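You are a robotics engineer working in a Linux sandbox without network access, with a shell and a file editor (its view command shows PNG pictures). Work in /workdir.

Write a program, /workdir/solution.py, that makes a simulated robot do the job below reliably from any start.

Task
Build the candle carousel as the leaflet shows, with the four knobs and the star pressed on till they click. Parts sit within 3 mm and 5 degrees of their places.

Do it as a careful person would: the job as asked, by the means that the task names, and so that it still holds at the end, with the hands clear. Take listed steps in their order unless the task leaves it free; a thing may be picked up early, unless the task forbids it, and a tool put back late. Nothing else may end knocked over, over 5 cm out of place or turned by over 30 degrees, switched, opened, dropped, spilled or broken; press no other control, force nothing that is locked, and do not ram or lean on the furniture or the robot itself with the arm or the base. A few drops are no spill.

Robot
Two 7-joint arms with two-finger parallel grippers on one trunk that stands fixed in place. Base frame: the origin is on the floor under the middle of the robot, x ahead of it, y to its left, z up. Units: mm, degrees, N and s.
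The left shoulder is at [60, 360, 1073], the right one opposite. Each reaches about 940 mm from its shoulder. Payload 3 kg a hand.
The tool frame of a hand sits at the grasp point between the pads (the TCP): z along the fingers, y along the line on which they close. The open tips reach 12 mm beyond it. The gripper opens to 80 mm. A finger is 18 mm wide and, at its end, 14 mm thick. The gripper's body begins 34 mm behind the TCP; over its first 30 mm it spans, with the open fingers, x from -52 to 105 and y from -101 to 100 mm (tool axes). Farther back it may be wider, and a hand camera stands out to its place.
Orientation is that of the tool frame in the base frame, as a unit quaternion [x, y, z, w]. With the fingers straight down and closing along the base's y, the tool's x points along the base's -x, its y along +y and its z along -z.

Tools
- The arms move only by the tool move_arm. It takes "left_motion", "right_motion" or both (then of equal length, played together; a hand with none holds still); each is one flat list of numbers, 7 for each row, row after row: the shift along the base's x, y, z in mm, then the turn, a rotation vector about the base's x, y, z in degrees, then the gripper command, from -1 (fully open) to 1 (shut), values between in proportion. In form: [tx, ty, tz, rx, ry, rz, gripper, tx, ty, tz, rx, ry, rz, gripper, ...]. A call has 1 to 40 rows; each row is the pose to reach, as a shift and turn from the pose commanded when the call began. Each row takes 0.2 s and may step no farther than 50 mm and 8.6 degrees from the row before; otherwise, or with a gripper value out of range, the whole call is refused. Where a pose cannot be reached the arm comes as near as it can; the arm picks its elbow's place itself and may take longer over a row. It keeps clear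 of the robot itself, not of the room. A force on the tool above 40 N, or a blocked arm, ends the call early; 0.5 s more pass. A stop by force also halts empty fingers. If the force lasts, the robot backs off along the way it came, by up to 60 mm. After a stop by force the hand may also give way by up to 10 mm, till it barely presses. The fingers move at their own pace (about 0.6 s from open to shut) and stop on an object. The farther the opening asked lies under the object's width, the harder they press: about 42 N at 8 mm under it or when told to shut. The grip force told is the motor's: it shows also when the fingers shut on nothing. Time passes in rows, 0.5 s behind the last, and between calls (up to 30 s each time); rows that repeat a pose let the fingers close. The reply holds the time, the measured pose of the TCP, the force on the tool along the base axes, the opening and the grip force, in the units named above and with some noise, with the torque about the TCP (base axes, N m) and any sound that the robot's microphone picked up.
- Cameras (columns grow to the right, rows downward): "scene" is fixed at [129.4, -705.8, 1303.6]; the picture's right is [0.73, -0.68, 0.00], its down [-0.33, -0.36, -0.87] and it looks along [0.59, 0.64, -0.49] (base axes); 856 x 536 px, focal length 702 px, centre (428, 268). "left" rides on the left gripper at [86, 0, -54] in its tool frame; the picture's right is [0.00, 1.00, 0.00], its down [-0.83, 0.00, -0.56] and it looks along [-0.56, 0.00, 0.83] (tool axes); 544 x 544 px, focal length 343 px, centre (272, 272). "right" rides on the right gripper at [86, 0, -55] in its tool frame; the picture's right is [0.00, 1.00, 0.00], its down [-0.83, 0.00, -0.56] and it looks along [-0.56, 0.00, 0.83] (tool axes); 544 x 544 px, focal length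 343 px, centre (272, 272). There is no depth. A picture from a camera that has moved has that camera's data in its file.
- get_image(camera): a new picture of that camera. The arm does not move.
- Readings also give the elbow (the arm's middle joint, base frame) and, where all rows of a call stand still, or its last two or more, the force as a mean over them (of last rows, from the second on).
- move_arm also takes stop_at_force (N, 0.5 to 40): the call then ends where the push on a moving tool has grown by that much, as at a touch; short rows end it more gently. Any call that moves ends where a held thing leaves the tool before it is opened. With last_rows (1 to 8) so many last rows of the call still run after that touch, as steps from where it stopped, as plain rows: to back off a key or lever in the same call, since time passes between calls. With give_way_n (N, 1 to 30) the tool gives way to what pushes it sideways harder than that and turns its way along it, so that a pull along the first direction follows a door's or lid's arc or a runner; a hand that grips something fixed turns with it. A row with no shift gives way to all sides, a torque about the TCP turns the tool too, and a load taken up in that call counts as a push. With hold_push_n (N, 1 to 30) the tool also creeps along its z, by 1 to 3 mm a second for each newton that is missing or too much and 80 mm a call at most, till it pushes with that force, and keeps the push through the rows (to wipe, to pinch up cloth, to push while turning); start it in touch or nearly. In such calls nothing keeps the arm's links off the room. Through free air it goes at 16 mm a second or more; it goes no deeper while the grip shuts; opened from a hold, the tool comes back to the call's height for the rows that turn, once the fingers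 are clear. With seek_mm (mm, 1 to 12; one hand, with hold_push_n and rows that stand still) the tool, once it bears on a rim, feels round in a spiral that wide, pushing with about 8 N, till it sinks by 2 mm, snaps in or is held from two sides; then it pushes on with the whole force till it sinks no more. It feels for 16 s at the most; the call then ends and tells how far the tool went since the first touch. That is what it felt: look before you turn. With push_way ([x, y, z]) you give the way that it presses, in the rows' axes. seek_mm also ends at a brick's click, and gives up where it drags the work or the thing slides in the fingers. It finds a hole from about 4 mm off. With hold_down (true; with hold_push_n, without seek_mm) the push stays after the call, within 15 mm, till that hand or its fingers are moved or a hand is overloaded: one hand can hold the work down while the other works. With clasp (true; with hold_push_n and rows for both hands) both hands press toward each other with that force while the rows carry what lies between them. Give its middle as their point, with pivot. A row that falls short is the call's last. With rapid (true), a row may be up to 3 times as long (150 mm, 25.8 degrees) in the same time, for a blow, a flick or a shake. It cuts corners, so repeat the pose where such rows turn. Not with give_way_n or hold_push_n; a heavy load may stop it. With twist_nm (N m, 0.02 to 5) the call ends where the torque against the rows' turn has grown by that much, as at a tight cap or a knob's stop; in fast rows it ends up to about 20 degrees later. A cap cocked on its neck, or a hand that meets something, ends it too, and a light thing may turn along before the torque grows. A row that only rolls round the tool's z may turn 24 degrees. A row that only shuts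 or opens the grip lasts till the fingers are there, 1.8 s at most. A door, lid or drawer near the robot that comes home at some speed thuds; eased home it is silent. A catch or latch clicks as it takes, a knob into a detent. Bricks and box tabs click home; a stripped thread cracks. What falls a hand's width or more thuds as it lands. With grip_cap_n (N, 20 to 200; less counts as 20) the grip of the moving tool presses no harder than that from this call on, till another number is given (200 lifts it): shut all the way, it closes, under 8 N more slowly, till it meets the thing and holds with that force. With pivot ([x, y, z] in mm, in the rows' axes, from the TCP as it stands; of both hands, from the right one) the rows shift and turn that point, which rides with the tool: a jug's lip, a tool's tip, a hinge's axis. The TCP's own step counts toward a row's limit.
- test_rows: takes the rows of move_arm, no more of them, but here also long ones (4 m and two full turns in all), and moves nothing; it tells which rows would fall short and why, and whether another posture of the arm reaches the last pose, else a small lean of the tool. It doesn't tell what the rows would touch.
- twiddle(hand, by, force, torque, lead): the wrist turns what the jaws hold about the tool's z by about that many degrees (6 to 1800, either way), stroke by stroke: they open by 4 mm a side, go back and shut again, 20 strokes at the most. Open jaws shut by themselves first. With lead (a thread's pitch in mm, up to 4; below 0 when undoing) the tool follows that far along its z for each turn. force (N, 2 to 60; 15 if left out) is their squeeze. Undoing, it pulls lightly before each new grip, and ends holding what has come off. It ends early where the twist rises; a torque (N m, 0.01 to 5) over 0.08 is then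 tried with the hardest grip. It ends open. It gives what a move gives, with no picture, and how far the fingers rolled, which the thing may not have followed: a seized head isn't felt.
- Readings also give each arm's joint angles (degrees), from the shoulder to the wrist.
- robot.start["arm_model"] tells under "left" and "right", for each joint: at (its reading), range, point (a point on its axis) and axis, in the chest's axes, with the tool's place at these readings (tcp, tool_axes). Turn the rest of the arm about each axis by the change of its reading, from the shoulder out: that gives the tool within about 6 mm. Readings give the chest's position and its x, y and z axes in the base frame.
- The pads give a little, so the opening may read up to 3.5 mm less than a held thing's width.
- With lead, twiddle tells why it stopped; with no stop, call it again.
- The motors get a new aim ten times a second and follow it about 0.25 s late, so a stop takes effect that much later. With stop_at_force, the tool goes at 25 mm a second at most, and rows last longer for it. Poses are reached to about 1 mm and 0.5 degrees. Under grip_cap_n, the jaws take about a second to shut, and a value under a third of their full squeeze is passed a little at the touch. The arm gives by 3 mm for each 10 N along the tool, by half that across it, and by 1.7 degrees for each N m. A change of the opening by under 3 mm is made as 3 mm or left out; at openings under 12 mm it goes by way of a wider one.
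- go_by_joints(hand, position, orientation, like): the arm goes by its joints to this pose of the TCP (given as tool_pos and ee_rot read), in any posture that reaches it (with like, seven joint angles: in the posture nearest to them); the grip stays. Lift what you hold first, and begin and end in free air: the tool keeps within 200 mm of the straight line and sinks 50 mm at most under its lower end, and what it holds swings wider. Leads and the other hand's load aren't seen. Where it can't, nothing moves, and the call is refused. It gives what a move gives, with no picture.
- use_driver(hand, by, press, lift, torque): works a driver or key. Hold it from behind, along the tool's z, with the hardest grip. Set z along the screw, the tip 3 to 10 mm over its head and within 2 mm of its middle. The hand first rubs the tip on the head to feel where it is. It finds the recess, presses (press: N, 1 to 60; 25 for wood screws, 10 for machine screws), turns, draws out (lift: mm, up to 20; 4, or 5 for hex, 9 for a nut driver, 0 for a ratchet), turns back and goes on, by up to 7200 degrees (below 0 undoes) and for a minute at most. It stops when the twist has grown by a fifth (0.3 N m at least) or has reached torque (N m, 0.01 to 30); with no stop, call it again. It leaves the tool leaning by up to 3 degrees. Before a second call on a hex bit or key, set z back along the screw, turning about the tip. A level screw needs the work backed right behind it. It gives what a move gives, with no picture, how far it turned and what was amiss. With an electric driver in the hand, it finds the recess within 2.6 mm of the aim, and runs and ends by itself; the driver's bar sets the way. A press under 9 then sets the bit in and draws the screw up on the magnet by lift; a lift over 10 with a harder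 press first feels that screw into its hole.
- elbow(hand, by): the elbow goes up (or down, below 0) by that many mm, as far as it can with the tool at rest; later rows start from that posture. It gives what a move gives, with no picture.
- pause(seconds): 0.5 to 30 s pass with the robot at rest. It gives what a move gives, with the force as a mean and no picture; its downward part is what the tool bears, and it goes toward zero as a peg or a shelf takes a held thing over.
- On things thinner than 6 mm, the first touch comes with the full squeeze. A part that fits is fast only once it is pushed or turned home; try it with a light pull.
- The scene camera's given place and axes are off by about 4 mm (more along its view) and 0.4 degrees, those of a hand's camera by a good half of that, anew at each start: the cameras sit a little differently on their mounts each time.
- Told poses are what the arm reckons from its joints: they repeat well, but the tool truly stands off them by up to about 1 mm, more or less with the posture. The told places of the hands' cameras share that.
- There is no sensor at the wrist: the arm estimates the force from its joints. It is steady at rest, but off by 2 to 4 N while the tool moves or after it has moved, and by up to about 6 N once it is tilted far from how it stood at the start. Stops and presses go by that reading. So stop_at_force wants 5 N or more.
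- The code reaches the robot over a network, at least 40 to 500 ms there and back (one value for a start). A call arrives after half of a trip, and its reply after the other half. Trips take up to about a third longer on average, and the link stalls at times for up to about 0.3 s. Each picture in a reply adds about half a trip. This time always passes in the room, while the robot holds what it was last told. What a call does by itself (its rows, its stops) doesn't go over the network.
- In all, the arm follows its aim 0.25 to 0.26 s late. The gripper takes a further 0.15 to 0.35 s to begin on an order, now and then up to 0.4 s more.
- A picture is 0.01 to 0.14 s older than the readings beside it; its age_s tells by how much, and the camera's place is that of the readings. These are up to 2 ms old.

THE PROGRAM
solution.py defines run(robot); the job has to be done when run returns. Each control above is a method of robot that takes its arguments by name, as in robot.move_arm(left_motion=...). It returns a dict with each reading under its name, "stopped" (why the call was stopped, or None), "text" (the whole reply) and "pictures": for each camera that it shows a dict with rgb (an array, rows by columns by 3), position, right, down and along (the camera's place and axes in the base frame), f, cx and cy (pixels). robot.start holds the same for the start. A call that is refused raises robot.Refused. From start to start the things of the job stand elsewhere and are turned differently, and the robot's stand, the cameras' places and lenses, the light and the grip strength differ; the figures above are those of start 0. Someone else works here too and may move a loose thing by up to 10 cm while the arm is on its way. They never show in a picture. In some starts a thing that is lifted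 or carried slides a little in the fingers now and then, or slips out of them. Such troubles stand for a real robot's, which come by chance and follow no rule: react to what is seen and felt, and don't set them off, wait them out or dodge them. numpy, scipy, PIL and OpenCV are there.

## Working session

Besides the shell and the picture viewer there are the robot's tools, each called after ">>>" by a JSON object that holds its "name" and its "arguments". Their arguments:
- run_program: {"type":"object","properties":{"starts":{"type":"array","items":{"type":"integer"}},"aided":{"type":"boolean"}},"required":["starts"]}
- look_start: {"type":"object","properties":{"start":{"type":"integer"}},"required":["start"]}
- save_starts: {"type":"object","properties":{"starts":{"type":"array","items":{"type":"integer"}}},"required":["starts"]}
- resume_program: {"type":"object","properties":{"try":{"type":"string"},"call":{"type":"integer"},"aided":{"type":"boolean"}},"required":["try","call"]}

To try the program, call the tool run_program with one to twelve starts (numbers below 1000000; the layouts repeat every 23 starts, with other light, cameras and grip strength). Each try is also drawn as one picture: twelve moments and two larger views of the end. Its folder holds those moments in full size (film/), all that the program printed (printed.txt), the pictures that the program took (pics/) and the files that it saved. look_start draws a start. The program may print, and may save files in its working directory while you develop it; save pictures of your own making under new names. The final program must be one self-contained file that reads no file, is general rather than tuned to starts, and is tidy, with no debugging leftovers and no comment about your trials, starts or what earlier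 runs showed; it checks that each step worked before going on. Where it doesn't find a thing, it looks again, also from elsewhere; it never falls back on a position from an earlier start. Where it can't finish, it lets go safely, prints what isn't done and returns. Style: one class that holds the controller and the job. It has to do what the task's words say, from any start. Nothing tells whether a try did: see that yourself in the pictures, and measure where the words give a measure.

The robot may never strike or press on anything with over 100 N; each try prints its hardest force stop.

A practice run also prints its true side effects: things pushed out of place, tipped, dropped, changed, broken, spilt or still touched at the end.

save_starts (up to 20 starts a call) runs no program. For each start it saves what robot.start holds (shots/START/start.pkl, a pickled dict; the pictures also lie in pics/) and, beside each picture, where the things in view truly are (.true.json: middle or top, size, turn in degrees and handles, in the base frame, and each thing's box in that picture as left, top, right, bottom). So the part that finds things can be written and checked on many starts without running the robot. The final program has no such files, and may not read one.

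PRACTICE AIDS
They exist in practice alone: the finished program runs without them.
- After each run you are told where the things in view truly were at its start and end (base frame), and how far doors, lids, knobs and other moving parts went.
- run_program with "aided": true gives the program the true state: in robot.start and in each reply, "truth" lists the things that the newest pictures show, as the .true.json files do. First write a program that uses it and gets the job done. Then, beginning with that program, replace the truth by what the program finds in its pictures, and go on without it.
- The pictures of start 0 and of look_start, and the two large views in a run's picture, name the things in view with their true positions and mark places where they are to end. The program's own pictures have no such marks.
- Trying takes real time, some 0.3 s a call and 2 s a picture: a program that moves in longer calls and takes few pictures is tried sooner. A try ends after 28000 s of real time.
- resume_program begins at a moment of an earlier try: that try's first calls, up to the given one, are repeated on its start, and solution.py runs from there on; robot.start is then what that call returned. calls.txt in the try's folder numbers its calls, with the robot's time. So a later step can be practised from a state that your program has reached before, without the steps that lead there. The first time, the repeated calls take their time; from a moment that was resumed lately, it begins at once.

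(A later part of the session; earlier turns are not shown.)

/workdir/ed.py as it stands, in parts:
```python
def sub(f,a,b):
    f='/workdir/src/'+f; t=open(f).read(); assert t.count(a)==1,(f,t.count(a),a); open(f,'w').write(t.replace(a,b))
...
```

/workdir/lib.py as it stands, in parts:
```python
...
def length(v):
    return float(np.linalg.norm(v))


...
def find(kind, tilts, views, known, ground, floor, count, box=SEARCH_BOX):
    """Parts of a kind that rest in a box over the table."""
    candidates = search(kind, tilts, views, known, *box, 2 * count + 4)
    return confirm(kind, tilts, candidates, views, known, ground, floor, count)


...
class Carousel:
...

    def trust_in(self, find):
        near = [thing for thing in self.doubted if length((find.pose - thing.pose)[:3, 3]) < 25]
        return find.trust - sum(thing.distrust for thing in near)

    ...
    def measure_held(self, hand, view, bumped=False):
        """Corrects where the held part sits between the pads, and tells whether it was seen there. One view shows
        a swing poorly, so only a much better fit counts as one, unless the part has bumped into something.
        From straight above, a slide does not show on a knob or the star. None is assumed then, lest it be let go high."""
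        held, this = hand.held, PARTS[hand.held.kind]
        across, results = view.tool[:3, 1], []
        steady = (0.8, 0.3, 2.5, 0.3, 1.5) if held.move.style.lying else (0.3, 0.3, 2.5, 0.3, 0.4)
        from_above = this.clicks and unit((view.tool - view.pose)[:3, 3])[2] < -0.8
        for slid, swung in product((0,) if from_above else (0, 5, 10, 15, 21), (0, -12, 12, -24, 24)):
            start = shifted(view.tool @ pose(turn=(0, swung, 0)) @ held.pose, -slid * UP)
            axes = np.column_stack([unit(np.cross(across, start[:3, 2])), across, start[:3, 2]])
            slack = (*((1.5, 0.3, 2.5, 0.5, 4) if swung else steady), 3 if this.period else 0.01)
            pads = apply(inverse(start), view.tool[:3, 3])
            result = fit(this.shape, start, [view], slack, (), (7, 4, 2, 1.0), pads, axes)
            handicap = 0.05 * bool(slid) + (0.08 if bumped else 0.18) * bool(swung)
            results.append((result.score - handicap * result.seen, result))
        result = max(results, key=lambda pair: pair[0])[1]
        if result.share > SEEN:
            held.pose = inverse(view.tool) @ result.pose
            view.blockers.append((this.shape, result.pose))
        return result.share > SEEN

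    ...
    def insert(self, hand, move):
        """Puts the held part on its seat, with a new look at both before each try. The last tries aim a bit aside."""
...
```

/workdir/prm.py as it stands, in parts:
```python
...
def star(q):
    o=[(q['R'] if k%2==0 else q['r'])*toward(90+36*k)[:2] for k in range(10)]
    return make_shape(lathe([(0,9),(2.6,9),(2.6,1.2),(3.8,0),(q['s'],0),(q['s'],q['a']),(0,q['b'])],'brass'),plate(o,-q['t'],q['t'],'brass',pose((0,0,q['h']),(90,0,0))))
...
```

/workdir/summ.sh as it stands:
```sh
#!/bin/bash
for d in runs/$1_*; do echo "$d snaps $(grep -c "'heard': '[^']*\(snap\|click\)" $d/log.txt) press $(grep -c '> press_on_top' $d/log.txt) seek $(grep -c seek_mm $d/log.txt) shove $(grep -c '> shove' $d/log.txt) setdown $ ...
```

```bash
cd /workdir; sed -n 400,750p src/g_job.py
```

```text
        if thing.kind == "tree":
            self.follow_turntable(views)
        this, others = PARTS[thing.kind], self.placed(thing)
        starts = [(height, 0) for height in np.arange(0, min(this.entry, 21), 4)]
        starts += [(0, yaw) for yaw in range(12, this.period if this.yaws > 4 else 0, 12)]
        results = []
        for height, yaw in starts:
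            result = fit(this.shape, thing.pose @ standing(height * UP, yaw), views,
                         (2, 2, 2, 1.5, 1.5, 8 if this.period else 0.01), others, (7, 4, 2, 1.0))
            results.append((result.score - (0.03 * result.seen if height else 0), result))
        result = max(results, key=lambda pair: pair[0])[1]
        error = inverse(thing.pose) @ result.pose
        if result.share < SEEN or length(error[:2, 3]) > 6 or angle(error[:3, 2], UP) > 7:
            return None
        thing.pose = thing.pose @ standing((0, 0, 0), heading(error[:3, 0]))
        return error[2, 3]

    # ------------------------------------------------------------ taking and placing

    def pick(self, thing, move):
        """Takes a part, after a last look from right above it. For a lying part the fingers feel for the floor."""
        hand, shape = self.hands[move.arm], PARTS[thing.kind].shape
        hand.opening, grasp = move.style.opening, move.start @ move.style.grasp
        self.travel(hand, shifted(grasp, 20 * UP))
        centre = apply(inverse(thing.pose), grasp[:3, 3])
        result = fit(shape, thing.pose, [self.look(hand)], (1, 1, 0.1, 0.3, 0.3, 0.3), self.placed(thing), pivot=centre)
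        shift = apply(result.pose, centre) - grasp[:3, 3]
        if result.seen > 80 and (result.share < SEEN * 0.7 or length(shift) > 6):
            self.doubt(thing, "has been moved")
        if result.share > SEEN:
            grasp = shifted(grasp, grasp[:3, 1] * (shift @ grasp[:3, 1]))
        self.misses += 1
        self.feel_to(hand, shifted(grasp, -4 * move.style.lying * UP), force=6)
        if self.short_of(hand, grasp) > move.style.spare:
            self.doubt(thing, "cannot be got at")
        self.set_opening(hand, 0.0)
        if not -2.6 < self.width(hand) - move.style.width < 2.5:
            self.doubt(thing, "did not come between the fingers")
        self.misses = 0
        self.forget(thing)
        where = inverse(shifted(grasp, self.short_of(hand, grasp) * UP)) @ grasp @ inverse(move.style.grasp)
        hand.held = Record(kind=thing.kind, pose=where, move=move)
        if PARTS[thing.kind].rocks and not move.style.lying:
            self.gauge_upright(hand)
        return hand

    def let_go(self, hand):
        """Opens the fingers and tells where that leaves the part."""
        held, hand.held = hand.held, None
        where = self.tool(hand) @ held.pose
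        self.set_opening(hand, held.move.style.opening)
        return where

    def set_down(self, hand, goal):
        kind = hand.held.kind
        self.travel(hand, shifted(goal @ inverse(hand.held.pose), 10 * UP))
        self.measure_held(hand, self.look(hand))
        self.feel_to(hand, shifted(goal @ inverse(hand.held.pose), -1.0 * UP), force=6.0)
        where = self.let_go(hand)
        where = set_upright(where) if angle(where[:3, 2], UP) < 25 else where
        self.things.append(Record(kind=kind, pose=where, seat=None))
        self.rise(hand, 40)

    def tool_for(self, hand, seat_pose, like):
        """The tool pose that puts the held part on a seat, turned about as in the pose like."""
        yaws = PARTS[hand.held.kind].yaws
        yaw = heading((inverse(seat_pose) @ like @ hand.held.pose)[:3, 0])
        return seat_pose @ standing((0, 0, 0), yaw if yaws > 4 else round(yaw / 90) * 90) @ inverse(hand.held.pose)

    def short_of(self, hand, tool):
        return self.tool(hand)[2, 3] - tool[2, 3]

    def push(self, hand, *forces):
        """Pushes straight down with each force in turn, unless the part has snapped in."""
        for force in forces:
            if not self.snapped:
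                bearing = max(self.reading[hand.name + "_force"][2], 0)
                below = shifted(self.tool(hand), -(force + 10) * UP)
                self.feel_to(hand, below, slow_from=50, force=max(force - bearing, 5))

    def enter(self, hand, tool):
        """Lowers the held part onto its seat, feels round for the hole if need be, and pushes it home. A knob or star
        that was taken lying would swing in the fingers, so it is only set on, and is tried nearer and farther."""
        this = PARTS[hand.held.kind]
        caught = 16 if hand.held.kind == "brace" else this.entry - 4.5
        gingerly = this.clicks and hand.held.move.style.lying
        for farther in (0, 2.2, -2.2) if gingerly else (0,):
            aim = shifted(tool, farther * unit(np.cross(tool[:3, 1], UP)))
            self.feel_to(hand, shifted(aim, (this.entry + 7) * UP), slow_from=0)
            self.feel_to(hand, shifted(aim, -4 * UP), slow_from=min(this.entry + 12, 45))
            if self.short_of(hand, aim) > min(caught, 9.5) and not (self.snapped or gingerly):
                self.follow(hand, [self.tool(hand)] * 2, hold_push_n=12, push_way=[0, 0, -1], seek_mm=4)
            if self.short_of(hand, aim) < caught:
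                self.push(hand, *(() if gingerly else this.pushes))
                return True
            self.rise(hand, 18)
        return False

    def insert(self, hand, move):
        """Puts the held part on its seat, with a new look at both before each try. The last tries aim a bit aside."""
        kind, this = hand.held.kind, PARTS[hand.held.kind]
        tool = move.goal @ inverse(hand.held.pose)
        self.travel(hand, shifted(tool, (this.entry + 28) * UP))
        for attempt in range(5):
            self.feel_to(hand, shifted(tool, (this.entry + (16 if attempt else 28)) * UP), slow_from=0)
            view = self.look(hand)
            if not self.measure_held(hand, view, bumped=attempt > 0):
                raise RuntimeError(f"the {kind} has turned in the hand")
            tool = self.tool_for(hand, self.measure_seat(kind, move.seat, view), tool)
            self.review(view)
            if side_room(room_over(self.heights()), spread([tool], hand_points(move.style.opening)))[0] < 0:
                raise RuntimeError(f"the {kind} has slid too far in the hand")
            if self.enter(hand, shifted(tool, 1.5 * (attempt > 1) * toward(120 * attempt))):
                return
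        raise RuntimeError(f"the {kind} does not go on")

    def straighten(self, hand, seat):
        """Moves the hand sideways until the part that it holds in a seat stands upright.
        Each move stays a little short, as the arm creeps on after it."""
        for _ in range(4):
            overhang = self.overhang(hand, seat)
            if length(overhang) < 1:
                return
            self.follow(hand, [shifted(self.tool(hand), -0.8 * overhang)] * 4)

    def seat_part(self, hand, move):
        """Brings the held part home and makes sure that it is."""
        thing = Record(kind=hand.held.kind, pose=move.goal, seat=move.seat, home=False)
        self.unchecked.append(thing)
        self.snapped = False
        self.insert(hand, move)
        seat = self.seat_pose(thing.kind, thing.seat)
        if PARTS[thing.kind].rocks:
            self.straighten(hand, seat)
        thing.pose = seat @ standing((0, 0, 0), heading((inverse(seat) @ self.let_go(hand))[:3, 0]))
        self.rise(hand, 45)
        view, expected, thing.home = self.look(hand), self.base().pose, self.snapped
        self.follow_base(view)
        self.carry_along([thing], self.base().pose @ inverse(expected))
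        if not self.check_seat(thing, [view]):
            raise RuntimeError(f"the {thing.kind} is not in its seat")
        self.review(view)

    def check_seat(self, thing, views=()):
        """Whether a part is in the seat that it was brought to. It is home once it has clicked or, if it has no
        catch, once it is seen to be down. Till then it gets up to two pushes."""
        this = PARTS[thing.kind]
        self.things.append(thing)
        for pushes in range(3):
            height = self.stands_at(thing, views) if views and not pushes else None
            if height is None or height > 2.5:
                height = self.stands_at(thing, self.look_at(apply(thing.pose, this.shape.middle)))
            if height is None:
                self.forget(thing)
                return False
            thing.home = thing.home if this.clicks else height < 2.5
            if this.lying and not thing.home and pushes < 2:
                thing.home = self.press_on_top(thing, height)
            if thing.home:
                break
        self.unchecked = [other for other in self.unchecked if (other.kind, other.seat) != (thing.kind, thing.seat)]
        return True

    def press_on_top(self, thing, height):
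        """Presses a part into its seat with the tips of the shut fingers. Tells whether it clicked."""
        this = PARTS[thing.kind]
        top = apply(thing.pose, (this.shape.skin[:, 2].max() + max(height, 0)) * UP)
        tools = np.array([pose(top) @ hand_turn(azimuth, tilt) @ pose((0, 0, -12))
                          for azimuth, tilt in product(range(0, 360, 15), (0, 10, 20))])
        cost = effort(self.shoulders, room_over(self.heights(thing)), tools, 0)
        arm, best = np.unravel_index(cost.argmin(), cost.shape)
        hand, self.snapped = self.hands[arm], False
        if cost.min() < np.inf:
            hand.opening = 0.0
            self.travel(hand, shifted(tools[best], 15 * UP))
            self.feel_to(hand, shifted(tools[best], -6 * UP), slow_from=20)
            self.push(hand, *this.pushes)
            self.rise(hand, 25)
        return self.snapped

    # ------------------------------------------------------------ the job

    def spots_for(self, thing, top):
        """Free places to set a part down, outside the lane of the base."""
        base, bare = self.base().pose[:3, 3], self.ground.bare & (top == self.ground.floor)
        bare[cells(base - (0, 125, 0))[0]:cells(base + (0, 125, 0))[0]] = False
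        return free_spots(bare, top, PARTS[thing.kind].shape.radius * 0.6, thing.pose[:2, 3], (620, base[1]))

    def plan_for(self, thing, later=None):
        top, goals = self.heights(thing), (later or self).seat_goals(thing.kind)
        return plan(thing.kind, thing.pose, goals, self.spots_for(thing, top), self.shoulders,
                    room_over(top, self.tried), later and room_over(later.heights(thing)))

    def seat_goals(self, kind):
        """Goals in the free seats. Those behind the others, as seen from the arm, are cheaper."""
        shoulder = self.shoulders[0 if kind == "tree" else 1]
        away = {seat: length(self.seat_pose(kind, seat)[:2, 3] - shoulder[:2]) for seat in self.free_seats(kind)}
        return [(self.seat_pose(kind, seat) @ turn, (max(away.values()) - away[seat]) / 20, seat)
                for seat in away for turn in turns_about(PARTS[kind].yaws)]

    def shove(self, thing):
        """Pushes a part that the fingers cannot get round into the open. Tells whether there was a way to."""
        push = plan_shove(thing.kind, thing.pose, self.ground.table, self.shoulders,
                          room_over(self.heights(thing), self.tried))
        if push.cost == np.inf:
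            return False
        hand = self.hands[push.arm]
        hand.opening, self.misses = 0.0, 0
        self.tried.append(push.tool)
        self.travel(hand, shifted(push.tool, 20 * UP))
        if self.feel_to(hand, push.tool, force=6):
            self.feel_to(hand, shifted(push.tool, push.shift), slow_from=50, force=8)
            thing.pose = shifted(thing.pose, 0.8 * (self.tool(hand) - push.tool)[:3, 3] * (1, 1, 0))
        self.rise(hand, 30)
        return True

    def move_on(self, thing, later=None):
        """Brings a part into its seat, or a step nearer to it. Tells whether there was a way to.
        A lying part that the fingers have missed three times is first pushed to lie otherwise."""
        if self.misses > 2 and thing.pose[2, 2] < 0.7 and self.shove(thing):
            return True
        move = self.plan_for(thing, later)
        if move.cost == np.inf:
            return self.shove(thing)
        self.tried.append(move.start @ move.style.grasp)
        hand = self.pick(thing, move)
        self.tried.append(move.goal @ move.style.grasp)
        self.rise(hand, 22, 5.0)
        if move.seat is None:
            self.set_down(hand, move.goal)
        else:
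            self.seat_part(hand, move)
            self.tried = []
        return True

    def advance(self, kind):
        """Goes on with the part of a kind that is the easiest to put in place."""
        if len(self.all_of(kind)) == len(self.seated(kind)):
            self.search_carousel(kind)
        loose = [thing for thing in self.all_of(kind) if thing.seat is None]
        if not loose:
            self.doubted = []
            raise RuntimeError(f"a {kind} cannot be found")
        if len(loose) > 1:
            loose.sort(key=lambda thing: self.plan_for(thing).cost)
        self.inspect(loose[0])
        if not self.move_on(loose[0]):
            self.doubt(loose[0], "lies where there is no way to take it")

    def hemmed_in(self, thing, later):
        """Whether a part, turned a little either way, would later be much harder to get at than it is now."""
        turned = [standing(thing.pose[:3, 3], yaw) @ pose(turn=thing.pose[:3, :3]) for yaw in (-10, 0, 10)]
        now = access(thing.kind, [thing.pose], self.shoulders, room_over(self.heights(thing)))[0]
        return access(thing.kind, turned, self.shoulders, room_over(later.heights(thing))).max() >= max(now + 3, 9)

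    def bring_out(self):
        """Moves a knob or the star now if the grown carousel would be in the way of it. Tells whether it did."""
        for thing in [thing for thing in self.things if PARTS[thing.kind].clicks and self.early_moves < 6]:
            later = self.foreseen(thing.kind, self.base().pose)
            if self.hemmed_in(thing, later):
                self.inspect(thing)
                if self.hemmed_in(thing, later) and self.move_on(thing, later):
                    self.early_moves += 1
                    return True
        return False

    def working_place(self):
        """A place for the base near the table's front edge and clear of the mats."""
        place = self.base().pose[:3, 3]
        rows, columns = np.nonzero(depth_in(self.ground.table & (self.ground.floor == TABLE)) > 107)
        options = np.vstack([place_of(rows, columns), place[:2]])
        cost = abs(options[:, 0] - 640) + abs(options[:, 1] - place[1]) * 2
        return np.r_[options[cost.argmin()], place[2]]

    def clear_lane(self, goal):
        """Sets aside the parts that lie on the base or in its way."""
        lane = np.linspace(self.base().pose[:2, 3], goal[:2], 12)
        for thing in [thing for thing in self.things if PARTS[thing.kind].topples]:
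            points = apply(thing.pose, PARTS[thing.kind].shape.skin)
            gaps = np.linalg.norm(points[:, None, :2] - lane, axis=2).min(0)
            if gaps[0] < 95 or gaps.min() < min(107, gaps[0] - 1):
                self.inspect(thing)
                self.move_on(thing, self.foreseen(thing.kind, pose(goal, self.base().pose[:3, :3])))

    def draw_base_near(self):
        """Slides the base toward the table's front edge, so that both arms reach all round it."""
        base, goal = self.base(), self.working_place()
        self.clear_lane(goal)
        if length(goal - base.pose[:3, 3]) > 15:
            self.inspect(base)
            goals = [(pose(goal, base.pose[:3, :3]) @ turn, 0, 0) for turn in turns_about(4)]
            move = best_moves("base", [base.pose], goals, self.shoulders, room_over(self.heights(base)))[0]
            if move.cost < np.inf:
                hand = self.pick(base, move)
                self.rise(hand, 1.5)
                self.feel_to(hand, shifted(self.tool(hand), (goal - base.pose[:3, 3]) * (1, 1, 0)), force=12)
                self.feel_to(hand, shifted(self.tool(hand), -2 * UP))
                where = self.let_go(hand)
                base.pose = level(where)
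                self.things.insert(0, base)
                self.rise(hand, 30)
        self.inspect(base)
        self.base_in_reach = True

    def free_hands(self):
        """Puts back what a hand still holds, and opens fingers that are shut."""
        for hand in self.hands:
            if hand.held:
                self.set_down(hand, hand.held.move.start)
            elif hand.opening == 0:
                self.set_opening(hand, min(self.width(hand) + 12, 80))
                self.rise(hand, 30)

    def unfinished(self):
        return [kind for kind in PARTS if self.free_seats(kind)]

    def next_step(self, in_doubt):
        if in_doubt:
            self.free_hands()
            self.take_stock()
        if not self.base_in_reach:
            self.draw_base_near()
        for kind in self.unfinished()[:1]:
            if kind != "pillar" or self.seated(kind) or not self.bring_out():
                self.advance(kind)

    def attempt(self, step, *arguments):
        """Runs a step and tells whether it got through."""
        try:
            step(*arguments)
        except (RuntimeError, ValueError, self.robot.Refused) as hitch:
            print("Hitch:", hitch)
            return False
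        return True

    def build(self):
        """Works through the leaflet. After a hitch it takes stock again; it gives up where many tries bring nothing."""
        tries, went_well = np.zeros(1 + sum(len(this.seats) for this in PARTS.values()), int), False
        while self.unfinished() and tries[len(self.assembly())] < 12:
            tries[len(self.assembly())] += 1
            went_well = self.attempt(self.next_step, not went_well)
        self.attempt(self.free_hands)
        for hand in self.hands:
            self.attempt(self.park, hand)
        undone = self.unfinished()
        undone += [f"{thing.kind} (not quite home)" for thing in self.assembly()[1:] if not thing.home]
        print("Not done: " + ", ".join(undone) if undone else "The carousel is built.")


def run(robot):
    Carousel(robot).build()
```

```bash
cd /workdir; cat > /tmp/e1.py <<'EOF'
import sys; sys.path.insert(0,'/workdir')
from ed import sub
sub('g_job.py', "        From straight above, a slide does not show on a knob or the star. None is assumed then, lest it be let go high.\"\"\"",
 "        From straight above no slide shows on a knob or the star, so none is assumed, lest it be let go high.\"\"\"")
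sub('g_job.py', """    def trust_in(self, find):
        near = [thing for thing in self.doubted if length((find.pose - thing.pose)[:3, 3]) < 25]
        return find.trust - sum(thing.distrust for thing in near)""",
"""    def trust_in(self, found):
        near = [thing for thing in self.doubted if length((found.pose - thing.pose)[:3, 3]) < 25]
        return found.trust - sum(thing.distrust for thing in near)""")
EOF
python /tmp/e1.py; python build.py; awk 'length>120' lib.py | wc -l; cp stub.py solution.py; ls exp.py resume.json 2>&1; cat maxh.txt; cat harness.py | head -80
```

```text
0
ls: cannot access 'exp.py': No such file or directory
resume.json
7
"""dev wrapper: logs calls, fits and views of lib.Carousel"""
import os
os.environ['OMP_NUM_THREADS']='1'; os.environ['OPENBLAS_NUM_THREADS']='1'
import sys, gzip, json, pickle, time, traceback, shutil, importlib.util
import numpy as np, cv2
cv2.setNumThreads(1)
MAXH=int(open('/workdir/maxh.txt').read())
def load():
    shutil.copy('/workdir/lib.py','lib_used.py')
    sp=importlib.util.spec_from_file_location('lib','lib_used.py'); m=importlib.util.module_from_spec(sp); sys.modules['lib']=m; sp.loader.exec_module(m); return m
def ps(L,p): return '(%.1f %.1f %.1f | t%.1f az%.0f yaw%.1f)'%(*p[:3,3],L.angle(p[:3,2],L.UP),L.heading(p[:3,2]),L.heading(p[:3,0]))
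class Spy:
    def __init__(s,robot,log,L): s.r=robot; s.start=robot.start; s.Refused=robot.Refused; s.log=log; s.n=0; s.truth=None; s.L=L
    def __getattr__(s,name):
        f=getattr(s.r,name)
        def call(**kw):
            s.n+=1
            try: r=f(**kw)
            except s.r.Refused as e: s.log('  #%d REFUSED %s %s'%(s.n,name,e)); raise
            if name=='get_image': s.truth=r.get('truth'); return r
            pass
            h='left' if 'left_motion' in kw or kw.get('hand')=='left' else 'right'
            if h+'_tool_pos' not in r: s.log('  #%d %s %s'%(s.n,name,r['text'])); return r
            std=('tool_pos','ee_rot','_force','torque','width','angles','elbow',"z of",'position','axes','mean force')
            ex={k:v for k,v in r.items() if not k.endswith(std) and not k.startswith('stop') and k not in('text','time_s','truth','pictures')}
            m=kw.get(h+'_motion',[0]*7); o={k:v for k,v in kw.items() if not k.endswith('_motion')}
            s.log('  #%d %.0fs %s n%d d(%.1f %.1f %.1f)%s -> %s F%s w%.1f j%s %s %s'%(s.n,r['time_s'],h[0],len(m)//7,*m[-7:-4],o or '',r[h+'_tool_pos'],r[h+'_force'],r[h+'_grip_width'],[round(a) for a in r[h+'_joint angles']],r['stopped'] or '',ex or ''))
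            return r
        return call
def number(): return int(os.getcwd().split('start')[-1].split('/')[0]) if 'start' in os.getcwd() else 0
def make(robot):
    L=load(); out=open('log.txt','w'); t0=time.time(); stack=[]
    def log(t): out.write(t+'\n'); out.flush()
    spy=Spy(robot,log,L); C=L.Carousel; dump=open('views.pkl','wb'); count=[0]; hitches=[0]; fits=[]
    def short(a):
        if isinstance(a,np.ndarray): return ps(L,a) if a.shape==(4,4) else str(np.round(a,1))
        if hasattr(a,'name'): return a.name
        if hasattr(a,'kind'): return a.kind+ps(L,a.pose)
        if hasattr(a,'style'): return 'move[%.1f arm%d seat%s open%d pick%s put%s]'%(a.cost,a.arm,a.seat,a.style.opening,ps(L,a.start@a.style.grasp),ps(L,a.goal@a.style.grasp))
        if hasattr(a,'cost'): return 'nomove'
        if isinstance(a,(str,int,float,bool,np.bool_)) or a is None: return str(a)
        return '.'
    def wrap(name):
        f=getattr(C,name)
        def g(self,*a,**k):
            if name=='advance':
                os.makedirs('states',exist_ok=True); log('STATE call %d'%spy.n)
                with gzip.open('states/%d.pkl'%spy.n,'wb',1) as f_: pickle.dump(dict({k:v for k,v in vars(self).items() if k not in('robot','log','reading','holders') and not callable(v)},holders=[([k for k in L.PARTS if L.PARTS[k].holder is s][0],p) for s,p in self.holders],reading={k:v for k,v in self.reading.items() if k not in('pictures','truth')}),f_)
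            log('%s> %s %s  [%.0f]'%(' '*len(stack),name,' '.join(map(short,a)),time.time()-t0)); stack.append(name)
            if name=='free_hands':
                hitches[0]+=1
                if hitches[0]>MAXH+1: raise KeyError('too many hitches')
            n0=len(fits)
            try: r=f(self,*a,**k)
            except Exception as e:
                log('!! %s: %r'%(name,e))
                if not isinstance(e,RuntimeError): log(traceback.format_exc())
                raise
            finally:
                stack.pop()
                if name=='follow_base' and fits: log(fits[-1][1])
                elif name in('overhang','gauge_upright','measure_held','stands_at','follow_turntable','measure_seat') and fits: log(max(fits)[1])
                elif name in('pick',) and fits:
                    log(fits[0][1])
                    if fits[1:]: log(max(fits[1:])[1])
                del fits[:]
            if name=='take_stock':
                for t in self.things: log('   stock %s seat %s'%(short(t),t.seat))
                pickle.dump(('stock',[(t.kind,t.pose,t.seat) for t in self.things],self.ground),dump)
            elif name=='inspect': log('   = '+short(a[0]))
            elif r is not None and not hasattr(r,'name') and short(r)!='.': log('%s< %s %s'%(' '*len(stack),name,short(r)))
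            return r
        setattr(C,name,g)
    for n in ('search_carousel','take_stock','inspect','measure_held','follow_base','measure_seat','stands_at','check_seat','press_on_top','seat_part','push','free_hands','clear_lane','working_place','pick','set_down','insert','press','plan_for','advance','draw_base_near','recover','let_go','look_at','clear_way','shove','follow_turntable','bring_out','overhang','gauge_upright'):
        if hasattr(C,n): wrap(n)
    fit=L.fit
    def fit2(shape,start,views,*a,**k):
        r=fit(shape,start,views,*a,**k)
        if sys._getframe(1).f_code.co_name in('gauge_upright','follow_base','measure_held','measure_seat','stands_at','pick','<genexpr>') and stack and stack[-1] in('overhang','gauge_upright','measure_held','measure_seat','stands_at','pick','follow_base','follow_turntable'):
            fits.append((r.score,'     fit %s %.2f/%.0f %s d%s'%(stack[-1],r.share,r.seen,ps(L,r.pose),np.round(r.pose[:3,3]-start[:3,3],1))))
```

>>> {"name": "run_program", "arguments": {"starts": [130,132,142,144,149,152,157]}}

```text
start 130: the program ran to its end; ended at 1225 s after 496 calls; force stops 0; side effects: none; picture: runs/060_start130/film.png
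truly, at the start (base frame, mm): carousel base middle [735.0, 110.0, 758.0], turned -90.0 degrees; steel spindle middle [830.0, 286.0, 833.0], turned -89.0 degrees; white turntable middle [582.0, 506.0, 762.0], turned -58.0 degrees; fir tree middle [603.0, 298.0, 775.0], turned -82.0 degrees; fir tree middle [686.0, 216.0, 756.0], turned -174.0 degrees; fir tree middle [697.0, 355.0, 775.0], turned -4.0 degrees; turned pillar middle [851.0, -62.0, 814.0], turned -87.0 degrees; turned pillar middle [853.0, -117.0, 814.0], turned -87.0 degrees; turned pillar middle [791.0, -65.0, 814.0], turned -87.0 degrees; turned pillar middle [793.0, -120.0, 814.0], turned -87.0 degrees; red cross brace middle [814.0, -236.0, 764.0], turned -42.0 degrees; little red candle middle [696.0, -79.0, 778.0], turned -87.0 degrees; little red candle middle [700.0, -145.0, 778.0], turned -87.0 degrees; little red candle middle [703.0, -211.0, 778.0], turned -87.0 degrees; little red candle middle [706.0, -277.0, 778.0], turned -87.0 degrees; fan wheel middle [828.0, 523.0, 759.0], turned -144.0 degrees
truly, at the end (base frame, mm): carousel base middle [641.0, 109.0, 758.0], turned -90.0 degrees; steel spindle middle [641.0, 109.0, 843.0], turned -102.0 degrees; white turntable middle [641.0, 109.0, 795.0], turned -23.0 degrees; fir tree middle [674.0, 113.0, 815.0], turned 123.0 degrees; fir tree middle [622.0, 135.0, 815.0], turned -128.0 degrees; fir tree middle [628.0, 78.0, 815.0], turned 78.0 degrees; turned pillar middle [591.0, 59.0, 824.0], turned -68.0 degrees; turned pillar middle [591.0, 157.0, 824.0], turned -87.0 degrees; turned pillar middle [691.0, 59.0, 824.0], turned -30.0 degrees; turned pillar middle [690.0, 158.0, 824.0], turned -117.0 degrees; red cross brace middle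 [640.0, 108.0, 877.0], turned -45.0 degrees; little red candle middle [722.0, 109.0, 791.0], turned -87.0 degrees; little red candle middle [640.0, 190.0, 791.0], turned -86.0 degrees; little red candle middle [560.0, 108.0, 791.0], turned -56.0 degrees; little red candle middle [641.0, 27.0, 791.0], turned -27.0 degrees; fan wheel middle [641.0, 109.0, 905.0], turned 140.0 degrees
The carousel is built.

start 132: the program ran to its end; ended at 1357 s after 517 calls; force stops 0; side effects: none; picture: runs/060_start132/film.png
truly, at the start (base frame, mm): carousel base middle [722.0, 3.0, 758.0], turned -89.0 degrees; steel spindle middle [805.0, 171.0, 833.0], turned -97.0 degrees; white turntable middle [625.0, 394.0, 769.0], turned 18.0 degrees; fir tree middle [581.0, 306.0, 775.0], turned 15.0 degrees; fir tree middle [682.0, 291.0, 775.0], turned -9.0 degrees; fir tree middle [705.0, 120.0, 756.0], turned 142.0 degrees; turned pillar middle [841.0, -161.0, 814.0], turned -91.0 degrees; turned pillar middle [841.0, -216.0, 814.0], turned -91.0 degrees; turned pillar middle [781.0, -160.0, 814.0], turned -91.0 degrees; turned pillar middle [781.0, -215.0, 814.0], turned -91.0 degrees; red cross brace middle [794.0, -332.0, 764.0], turned -46.0 degrees; little red candle middle [686.0, -169.0, 778.0], turned -91.0 degrees; little red candle middle [685.0, -235.0, 778.0], turned -91.0 degrees; little red candle middle [685.0, -301.0, 778.0], turned -91.0 degrees; little red candle middle [684.0, -367.0, 778.0], turned -91.0 degrees; fan wheel middle [834.0, 352.0, 759.0], turned 59.0 degrees
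truly, at the end (base frame, mm): carousel base middle [641.0, 3.0, 758.0], turned -89.0 degrees; steel spindle middle [641.0, 3.0, 843.0], turned -104.0 degrees; white turntable middle [641.0, 3.0, 795.0], turned -44.0 degrees; fir tree middle [673.0, -5.0, 815.0], turned 105.0 degrees; fir tree middle [618.0, -21.0, 815.0], turned 21.0 degrees; fir tree middle [632.0, 35.0, 815.0], turned 63.0 degrees; turned pillar middle [593.0, -48.0, 824.0], turned -71.0 degrees; turned pillar middle [590.0, 50.0, 824.0], turned -103.0 degrees; turned pillar middle [691.0, -46.0, 824.0], turned -99.0 degrees; turned pillar middle [689.0, 53.0, 824.0], turned -11.0 degrees; red cross brace middle [641.0, 3.0, 877.0], turned -44.0 degrees; little red candle middle [643.0, -78.0, 791.0], turned -58.0 degrees; little red candle middle [560.0, 1.0, 791.0], turned -73.0 degrees; little red candle middle [639.0, 83.0, 791.0], turned -45.0 degrees; little red candle middle [722.0, 5.0, 791.0], turned -59.0 degrees; fan wheel middle [641.0, 3.0, 905.0], turned -17.0 degrees
The carousel is built.

start 142: the program ran to its end; ended at 1232 s after 491 calls; force stops 0; side effects: none; picture: runs/060_start142/film.png
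truly, at the start (base frame, mm): carousel base middle [788.0, 61.0, 758.0], turned -99.0 degrees; steel spindle middle [882.0, 249.0, 833.0], turned -87.0 degrees; white turntable middle [631.0, 464.0, 763.0], turned 47.0 degrees; fir tree middle [749.0, 231.0, 775.0], turned 23.0 degrees; fir tree middle [651.0, 287.0, 775.0], turned 170.0 degrees; fir tree middle [766.0, 280.0, 775.0], turned 170.0 degrees; turned pillar middle [885.0, -110.0, 814.0], turned -90.0 degrees; turned pillar middle [885.0, -165.0, 814.0], turned -90.0 degrees; turned pillar middle [825.0, -110.0, 814.0], turned -90.0 degrees; turned pillar middle [825.0, -165.0, 814.0], turned -90.0 degrees; red cross brace middle [910.0, -319.0, 756.0], turned 26.0 degrees; little red candle middle [730.0, -120.0, 778.0], turned -90.0 degrees; little red candle middle [730.0, -186.0, 778.0], turned -90.0 degrees; little red candle middle [730.0, -252.0, 778.0], turned -90.0 degrees; little red candle middle [730.0, -318.0, 778.0], turned -90.0 degrees; fan wheel middle [826.0, 399.0, 767.0], turned -87.0 degrees
truly, at the end (base frame, mm): carousel base middle [686.0, 60.0, 758.0], turned -98.0 degrees; steel spindle middle [685.0, 61.0, 843.0], turned -98.0 degrees; white turntable middle [685.0, 60.0, 795.0], turned 73.0 degrees; fir tree middle [677.0, 92.0, 815.0], turned -88.0 degrees; fir tree middle [661.0, 38.0, 815.0], turned -152.0 degrees; fir tree middle [717.0, 51.0, 815.0], turned 62.0 degrees; turned pillar middle [630.0, 18.0, 824.0], turned -68.0 degrees; turned pillar middle [644.0, 116.0, 824.0], turned -98.0 degrees; turned pillar middle [742.0, 103.0, 824.0], turned -128.0 degrees; turned pillar middle [728.0, 4.0, 824.0], turned -56.0 degrees; red cross brace middle [686.0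, 60.0, 877.0], turned 37.0 degrees; little red candle middle [675.0, -20.0, 791.0], turned -66.0 degrees; little red candle middle [605.0, 71.0, 791.0], turned -53.0 degrees; little red candle middle [766.0, 50.0, 791.0], turned -68.0 degrees; fan wheel middle [685.0, 61.0, 905.0], turned -154.0 degrees; pillar knob middle [728.0, 4.0, 888.0], turned -163.0 degrees
The carousel is built.

start 144: the program ran to its end; ended at 1292 s after 506 calls; force stops 0; side effects: none; picture: runs/060_start144/film.png
truly, at the start (base frame, mm): carousel base middle [789.0, 13.0, 758.0], turned -90.0 degrees; steel spindle middle [829.0, 177.0, 833.0], turned -90.0 degrees; white turntable middle [642.0, 368.0, 769.0], turned -90.0 degrees; fir tree middle [743.0, 163.0, 775.0], turned -145.0 degrees; fir tree middle [791.0, 226.0, 775.0], turned 66.0 degrees; fir tree middle [663.0, 167.0, 775.0], turned -180.0 degrees; turned pillar middle [850.0, -167.0, 814.0], turned -92.0 degrees; turned pillar middle [847.0, -222.0, 814.0], turned -92.0 degrees; turned pillar middle [790.0, -164.0, 814.0], turned -92.0 degrees; turned pillar middle [787.0, -219.0, 814.0], turned -92.0 degrees; red cross brace middle [797.0, -337.0, 764.0], turned -47.0 degrees; little red candle middle [694.0, -170.0, 778.0], turned -92.0 degrees; little red candle middle [691.0, -236.0, 778.0], turned -92.0 degrees; little red candle middle [689.0, -302.0, 778.0], turned -92.0 degrees; little red candle middle [686.0, -368.0, 778.0], turned -92.0 degrees; fan wheel middle [831.0, 388.0, 759.0], turned -103.0 degrees
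truly, at the end (base frame, mm): carousel base middle [641.0, 13.0, 758.0], turned -89.0 degrees; steel spindle middle [641.0, 14.0, 843.0], turned -151.0 degrees; white turntable middle [641.0, 14.0, 795.0], turned -163.0 degrees; fir tree middle [631.0, 45.0, 815.0], turned -177.0 degrees; fir tree middle [673.0, 6.0, 815.0], turned -42.0 degrees; fir tree middle [618.0, -10.0, 815.0], turned -89.0 degrees; turned pillar middle [592.0, -37.0, 824.0], turned -75.0 degrees; turned pillar middle [591.0, 62.0, 824.0], turned -90.0 degrees; turned pillar middle [691.0, -36.0, 824.0], turned -16.0 degrees; turned pillar middle [690.0, 64.0, 824.0], turned -32.0 degrees; red cross brace middle [641.0, 13.0, 877.0], turned -45.0 degrees; little red candle middle [642.0, -68.0, 791.0], turned -62.0 degrees; little red candle middle [560.0, 12.0, 791.0], turned -76.0 degrees; little red candle middle [722.0, 15.0, 791.0], turned -63.0 degrees; little red candle middle [640.0, 94.0, 791.0], turned -47.0 degrees; fan wheel middle [641.0, 14.0, 905.0], turned 178.0 degrees
The carousel is built.

start 149: the program ran to its end; ended at 1447 s after 587 calls; force stops 0; side effects: none; picture: runs/060_start149/film.png
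truly, at the start (base frame, mm): carousel base middle [748.0, -5.0, 758.0], turned -87.0 degrees; steel spindle middle [826.0, 192.0, 833.0], turned -89.0 degrees; white turntable middle [606.0, 377.0, 769.0], turned -25.0 degrees; fir tree middle [600.0, 267.0, 775.0], turned 150.0 degrees; fir tree middle [653.0, 275.0, 775.0], turned 166.0 degrees; fir tree middle [767.0, 118.0, 755.0], turned 1.0 degrees; turned pillar middle [869.0, -174.0, 814.0], turned -92.0 degrees; turned pillar middle [867.0, -229.0, 814.0], turned -92.0 degrees; turned pillar middle [809.0, -172.0, 814.0], turned -92.0 degrees; turned pillar middle [807.0, -227.0, 814.0], turned -92.0 degrees; red cross brace middle [870.0, -372.0, 759.0], turned 88.0 degrees; little red candle middle [714.0, -179.0, 778.0], turned -92.0 degrees; little red candle middle [712.0, -245.0, 778.0], turned -92.0 degrees; little red candle middle [709.0, -311.0, 778.0], turned -92.0 degrees; little red candle middle [707.0, -377.0, 778.0], turned -92.0 degrees; fan wheel middle [798.0, 439.0, 759.0], turned 144.0 degrees
truly, at the end (base frame, mm): carousel base middle [640.0, -24.0, 758.0], turned -71.0 degrees; steel spindle middle [640.0, -24.0, 843.0], turned -101.0 degrees; white turntable middle [640.0, -24.0, 795.0], turned -45.0 degrees; fir tree middle [672.0, -33.0, 815.0], turned -119.0 degrees; fir tree middle [617.0, -48.0, 815.0], turned -163.0 degrees; fir tree middle [631.0, 7.0, 815.0], turned -12.0 degrees; turned pillar middle [609.0, -87.0, 824.0], turned -83.0 degrees; turned pillar middle [578.0, 7.0, 824.0], turned -72.0 degrees; turned pillar middle [703.0, -55.0, 824.0], turned -30.0 degrees; turned pillar middle [671.0, 39.0, 824.0], turned -105.0 degrees; red cross brace middle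 [640.0, -24.0, 877.0], turned 153.0 degrees; little red candle middle [717.0, 2.0, 791.0], turned -116.0 degrees; little red candle middle [563.0, -50.0, 791.0], turned -58.0 degrees; little red candle middle [614.0, 52.0, 791.0], turned -40.0 degrees; little red candle middle [666.0, -101.0, 791.0], turned -29.0 degrees; fan wheel middle [640.0, -24.0, 905.0], turned 77.0 degrees
Hitch: the base is not where it was
Hitch: the candle slipped out of the hand
The carousel is built.

start 152: the program ran to its end; ended at 1178 s after 484 calls; force stops 0; side effects: none; picture: runs/060_start152/film.png
truly, at the start (base frame, mm): carousel base middle [765.0, -49.0, 758.0], turned -91.0 degrees; steel spindle middle [882.0, 120.0, 833.0], turned -90.0 degrees; white turntable middle [660.0, 364.0, 762.0], turned 178.0 degrees; fir tree middle [822.0, 115.0, 775.0], turned -57.0 degrees; fir tree middle [675.0, 208.0, 775.0], turned -62.0 degrees; fir tree middle [645.0, 147.0, 775.0], turned -40.0 degrees; turned pillar middle [885.0, -210.0, 814.0], turned -90.0 degrees; turned pillar middle [885.0, -265.0, 814.0], turned -90.0 degrees; turned pillar middle [825.0, -210.0, 814.0], turned -90.0 degrees; turned pillar middle [825.0, -265.0, 814.0], turned -90.0 degrees; red cross brace middle [901.0, -415.0, 758.0], turned -111.0 degrees; little red candle middle [730.0, -220.0, 778.0], turned -90.0 degrees; little red candle middle [730.0, -286.0, 778.0], turned -90.0 degrees; little red candle middle [730.0, -352.0, 778.0], turned -90.0 degrees; little red candle middle [730.0, -418.0, 778.0], turned -90.0 degrees; fan wheel middle [842.0, 289.0, 767.0], turned -160.0 degrees
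truly, at the end (base frame, mm): carousel base middle [686.0, -48.0, 758.0], turned -90.0 degrees; steel spindle middle [686.0, -48.0, 843.0], turned -101.0 degrees; white turntable middle [686.0, -48.0, 795.0], turned 137.0 degrees; fir tree middle [654.0, -41.0, 815.0], turned -26.0 degrees; fir tree middle [708.0, -24.0, 815.0], turned -135.0 degrees; fir tree middle [696.0, -79.0, 815.0], turned -21.0 degrees; turned pillar middle [636.0, -98.0, 824.0], turned -73.0 degrees; turned pillar middle [636.0, 1.0, 824.0], turned -75.0 degrees; turned pillar middle [736.0, -97.0, 824.0], turned -12.0 degrees; turned pillar middle [735.0, 2.0, 824.0], turned -125.0 degrees; red cross brace middle [686.0, -48.0, 877.0], turned -45.0 degrees; little red candle middle [604.0, -48.0, 791.0], turned -75.0 degrees; little red candle middle [686.0, 33.0, 791.0], turned -44.0 degrees; little red candle middle [686.0, -129.0, 791.0], turned -45.0 degrees; little red candle middle [767.0, -48.0, 791.0], turned -150.0 degrees; fan wheel middle [685.0, -47.0, 905.0], turned 126.0 degrees
The carousel is built.

start 157: the program ran to its end; ended at 1746 s after 686 calls; force stops 1, the hardest at 40 N; side effects: none; picture: runs/060_start157/film.png
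truly, at the start (base frame, mm): carousel base middle [756.0, 134.0, 758.0], turned -86.0 degrees; steel spindle middle [826.0, 300.0, 833.0], turned -91.0 degrees; white turntable middle [670.0, 481.0, 769.0], turned -32.0 degrees; fir tree middle [835.0, 349.0, 775.0], turned -122.0 degrees; fir tree middle [787.0, 348.0, 775.0], turned 151.0 degrees; fir tree middle [596.0, 242.0, 767.0], turned -54.0 degrees; turned pillar middle [835.0, -60.0, 814.0], turned -90.0 degrees; turned pillar middle [835.0, -115.0, 814.0], turned -90.0 degrees; turned pillar middle [775.0, -60.0, 814.0], turned -90.0 degrees; turned pillar middle [775.0, -115.0, 814.0], turned -90.0 degrees; red cross brace middle [864.0, -276.0, 756.0], turned -73.0 degrees; little red candle middle [680.0, -70.0, 778.0], turned -90.0 degrees; little red candle middle [680.0, -136.0, 778.0], turned -90.0 degrees; little red candle middle [680.0, -202.0, 778.0], turned -90.0 degrees; little red candle middle [680.0, -268.0, 778.0], turned -90.0 degrees; fan wheel middle [851.0, 508.0, 759.0], turned 79.0 degrees
truly, at the end (base frame, mm): carousel base middle [641.0, 135.0, 758.0], turned -86.0 degrees; white turntable middle [640.0, 135.0, 795.0], turned 32.0 degrees; fir tree middle [658.0, 108.0, 815.0], turned 74.0 degrees; fir tree middle [607.0, 134.0, 815.0], turned 154.0 degrees; fir tree middle [656.0, 164.0, 815.0], turned -67.0 degrees; turned pillar middle [595.0, 82.0, 824.0], turned -79.0 degrees; turned pillar middle [588.0, 180.0, 824.0], turned -85.0 degrees; turned pillar middle [687.0, 187.0, 824.0], turned -129.0 degrees; turned pillar middle [694.0, 89.0, 824.0], turned -41.0 degrees; red cross brace middle [641.0, 134.0, 877.0], turned -41.0 degrees; little red candle middle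 [722.0, 140.0, 791.0], turned -86.0 degrees; little red candle middle [635.0, 215.0, 791.0], turned -114.0 degrees; little red candle middle [560.0, 129.0, 791.0], turned -69.0 degrees; little red candle middle [647.0, 54.0, 791.0], turned -41.0 degrees; fan wheel middle [641.0, 135.0, 905.0], turned 5.0 degrees; pillar knob middle [596.0, 82.0, 889.0], turned 63.0 degrees
Hitch: the knob has been moved
Hitch: the knob has turned in the hand
Hitch: the knob has turned in the hand
The carousel is built.
```

```bash
cd /workdir; ./summ.sh 060; grep -n '!!\|force' runs/060_start157/log.txt | grep -v "stop_at_force\|hold_push" | head -20; grep -n "40" runs/060_start157/log.txt | grep -i "force on\|above 40\|over 40" | head
```

```text
runs/060_start130 snaps 5 press 0 seek 1 shove 0 setdown 3 slips 0 heard:  5 snap' 
runs/060_start132 snaps 5 press 1 seek 2 shove 0 setdown 3 slips 0 heard:  5 snap' 
runs/060_start142 snaps 5 press 1 seek 0 shove 0 setdown 2 slips 0 heard:  5 snap' 
runs/060_start144 snaps 5 press 1 seek 0 shove 3 setdown 2 slips 0 heard:  5 snap' 
runs/060_start149 snaps 5 press 3 seek 0 shove 0 setdown 3 slips 1 heard:  5 snap' 
runs/060_start152 snaps 5 press 3 seek 0 shove 0 setdown 2 slips 0 heard:  5 snap' 
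runs/060_start157 snaps 5 press 1 seek 2 shove 0 setdown 6 slips 0 heard:  5 snap' 
1148:!! pick: RuntimeError('the knob has been moved')
1150:!! advance: RuntimeError('the knob has been moved')
1220:!! insert: RuntimeError('the knob has turned in the hand')
1221:!! seat_part: RuntimeError('the knob has turned in the hand')
1222:!! advance: RuntimeError('the knob has turned in the hand')
1312:!! insert: RuntimeError('the knob has turned in the hand')
1313:!! seat_part: RuntimeError('the knob has turned in the hand')
1314:!! advance: RuntimeError('the knob has turned in the hand')
133:  #75 200s l n20 d(0.0 0.0 -23.0){'stop_at_force': 13} -> [640.0, 133.0, 909.0] F[-1.9, 1.1, -2.0] w5.6 j[7, 24, 16, 112, -10, 44, -43] stopped in row 7 (left hand): the force on the tool changed by as much as was asked; the commanded pose now lies on the row's line, as far along as the tool got 
242:  #115 302s l n20 d(0.0 0.0 -23.0){'stop_at_force': 11.1} -> [658.0, 167.5, 813.9] F[-1.1, -0.3, -0.5] w23.2 j[5, 40, 6, 101, 36, 54, -131] stopped in row 7 (left hand): the force on the tool changed by as much as was asked; the commanded pose now lies on the row's line, as far along as the tool got 
351:  #153 401s l n19 d(-0.5 -0.2 -21.6){'stop_at_force': 7.0} -> [660.4, 106.2, 815.8] F[-0.3, 0.6, 0.7] w23.2 j[9, 66, 28, 54, -25, 99, -176] stopped in row 19 (left hand): the force on the tool changed by as much as was asked; the commanded pose now lies on the row's line, as far along as the tool got 
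353:  #154 403s l n20 d(0.0 0.0 -23.0){'stop_at_force': 12.3} -> [661.4, 105.7, 814.3] F[0.3, 0.2, 0.5] w23.2 j[9, 67, 28, 54, -25, 99, -176] stopped in row 8 (left hand): the force on the tool changed by as much as was asked; the commanded pose now lies on the row's line, as far along as the tool got 
410:  #172 447s l n21 d(-0.6 0.0 -24.7){'stop_at_force': 7.0} -> [721.8, 140.5, 807.6] F[-0.6, -0.5, 0.3] w13.9 j[19, 46, -1, 91, 0, 43, -22] stopped in row 21 (left hand): the force on the tool changed by as much as was asked; the commanded pose now lies on the row's line, as far along as the tool got 
412:  #173 449s l n20 d(0.0 0.0 -23.0){'stop_at_force': 12.7} -> [721.9, 140.5, 807.6] F[-1.3, -0.3, 0.6] w13.9 j[19, 46, -1, 91, 0, 43, -22] stopped in row 7 (left hand): the force on the tool changed by as much as was asked; the commanded pose now lies on the row's line, as far along as the tool got 
1066:  #418 1040s r n26 d(0.0 0.0 -30.0){'stop_at_force': 18.0} -> [695.0, 88.2, 892.0] F[-0.3, -2.2, 1.7] w18.0 j[23, 50, 15, 74, -7, 49, -27] stopped in row 13 (right hand): the force on the tool changed by as much as was asked; the commanded pose now lies on the row's line, as far along as the tool got {'heard': 'snap'}
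1397:  #597 1505s r n18 d(0.5 0.2 -52.9){'stop_at_force': 6} -> [761.5, 16.0, 754.3] F[1.4, -1.1, 2.1] w37.5 j[21, 67, 9, 63, 6, 40, -52] stopped in row 18 (right hand): the force on the tool changed by as much as was asked; the commanded pose now lies on the row's line, as far along as the tool got 
1427:  #612 1546s l n12 d(0.0 0.6 -24.0){'stop_at_force': 6} -> [620.4, -66.2, 763.2] F[-2.5, -2.1, -3.6] w34.7 j[39, 49, -4, 98, -60, 16, 91] stopped in row 12 (left hand): the force on the tool passed its limit at 40 N (the readings are from after the stop); the commanded pose is now the measured one 
```

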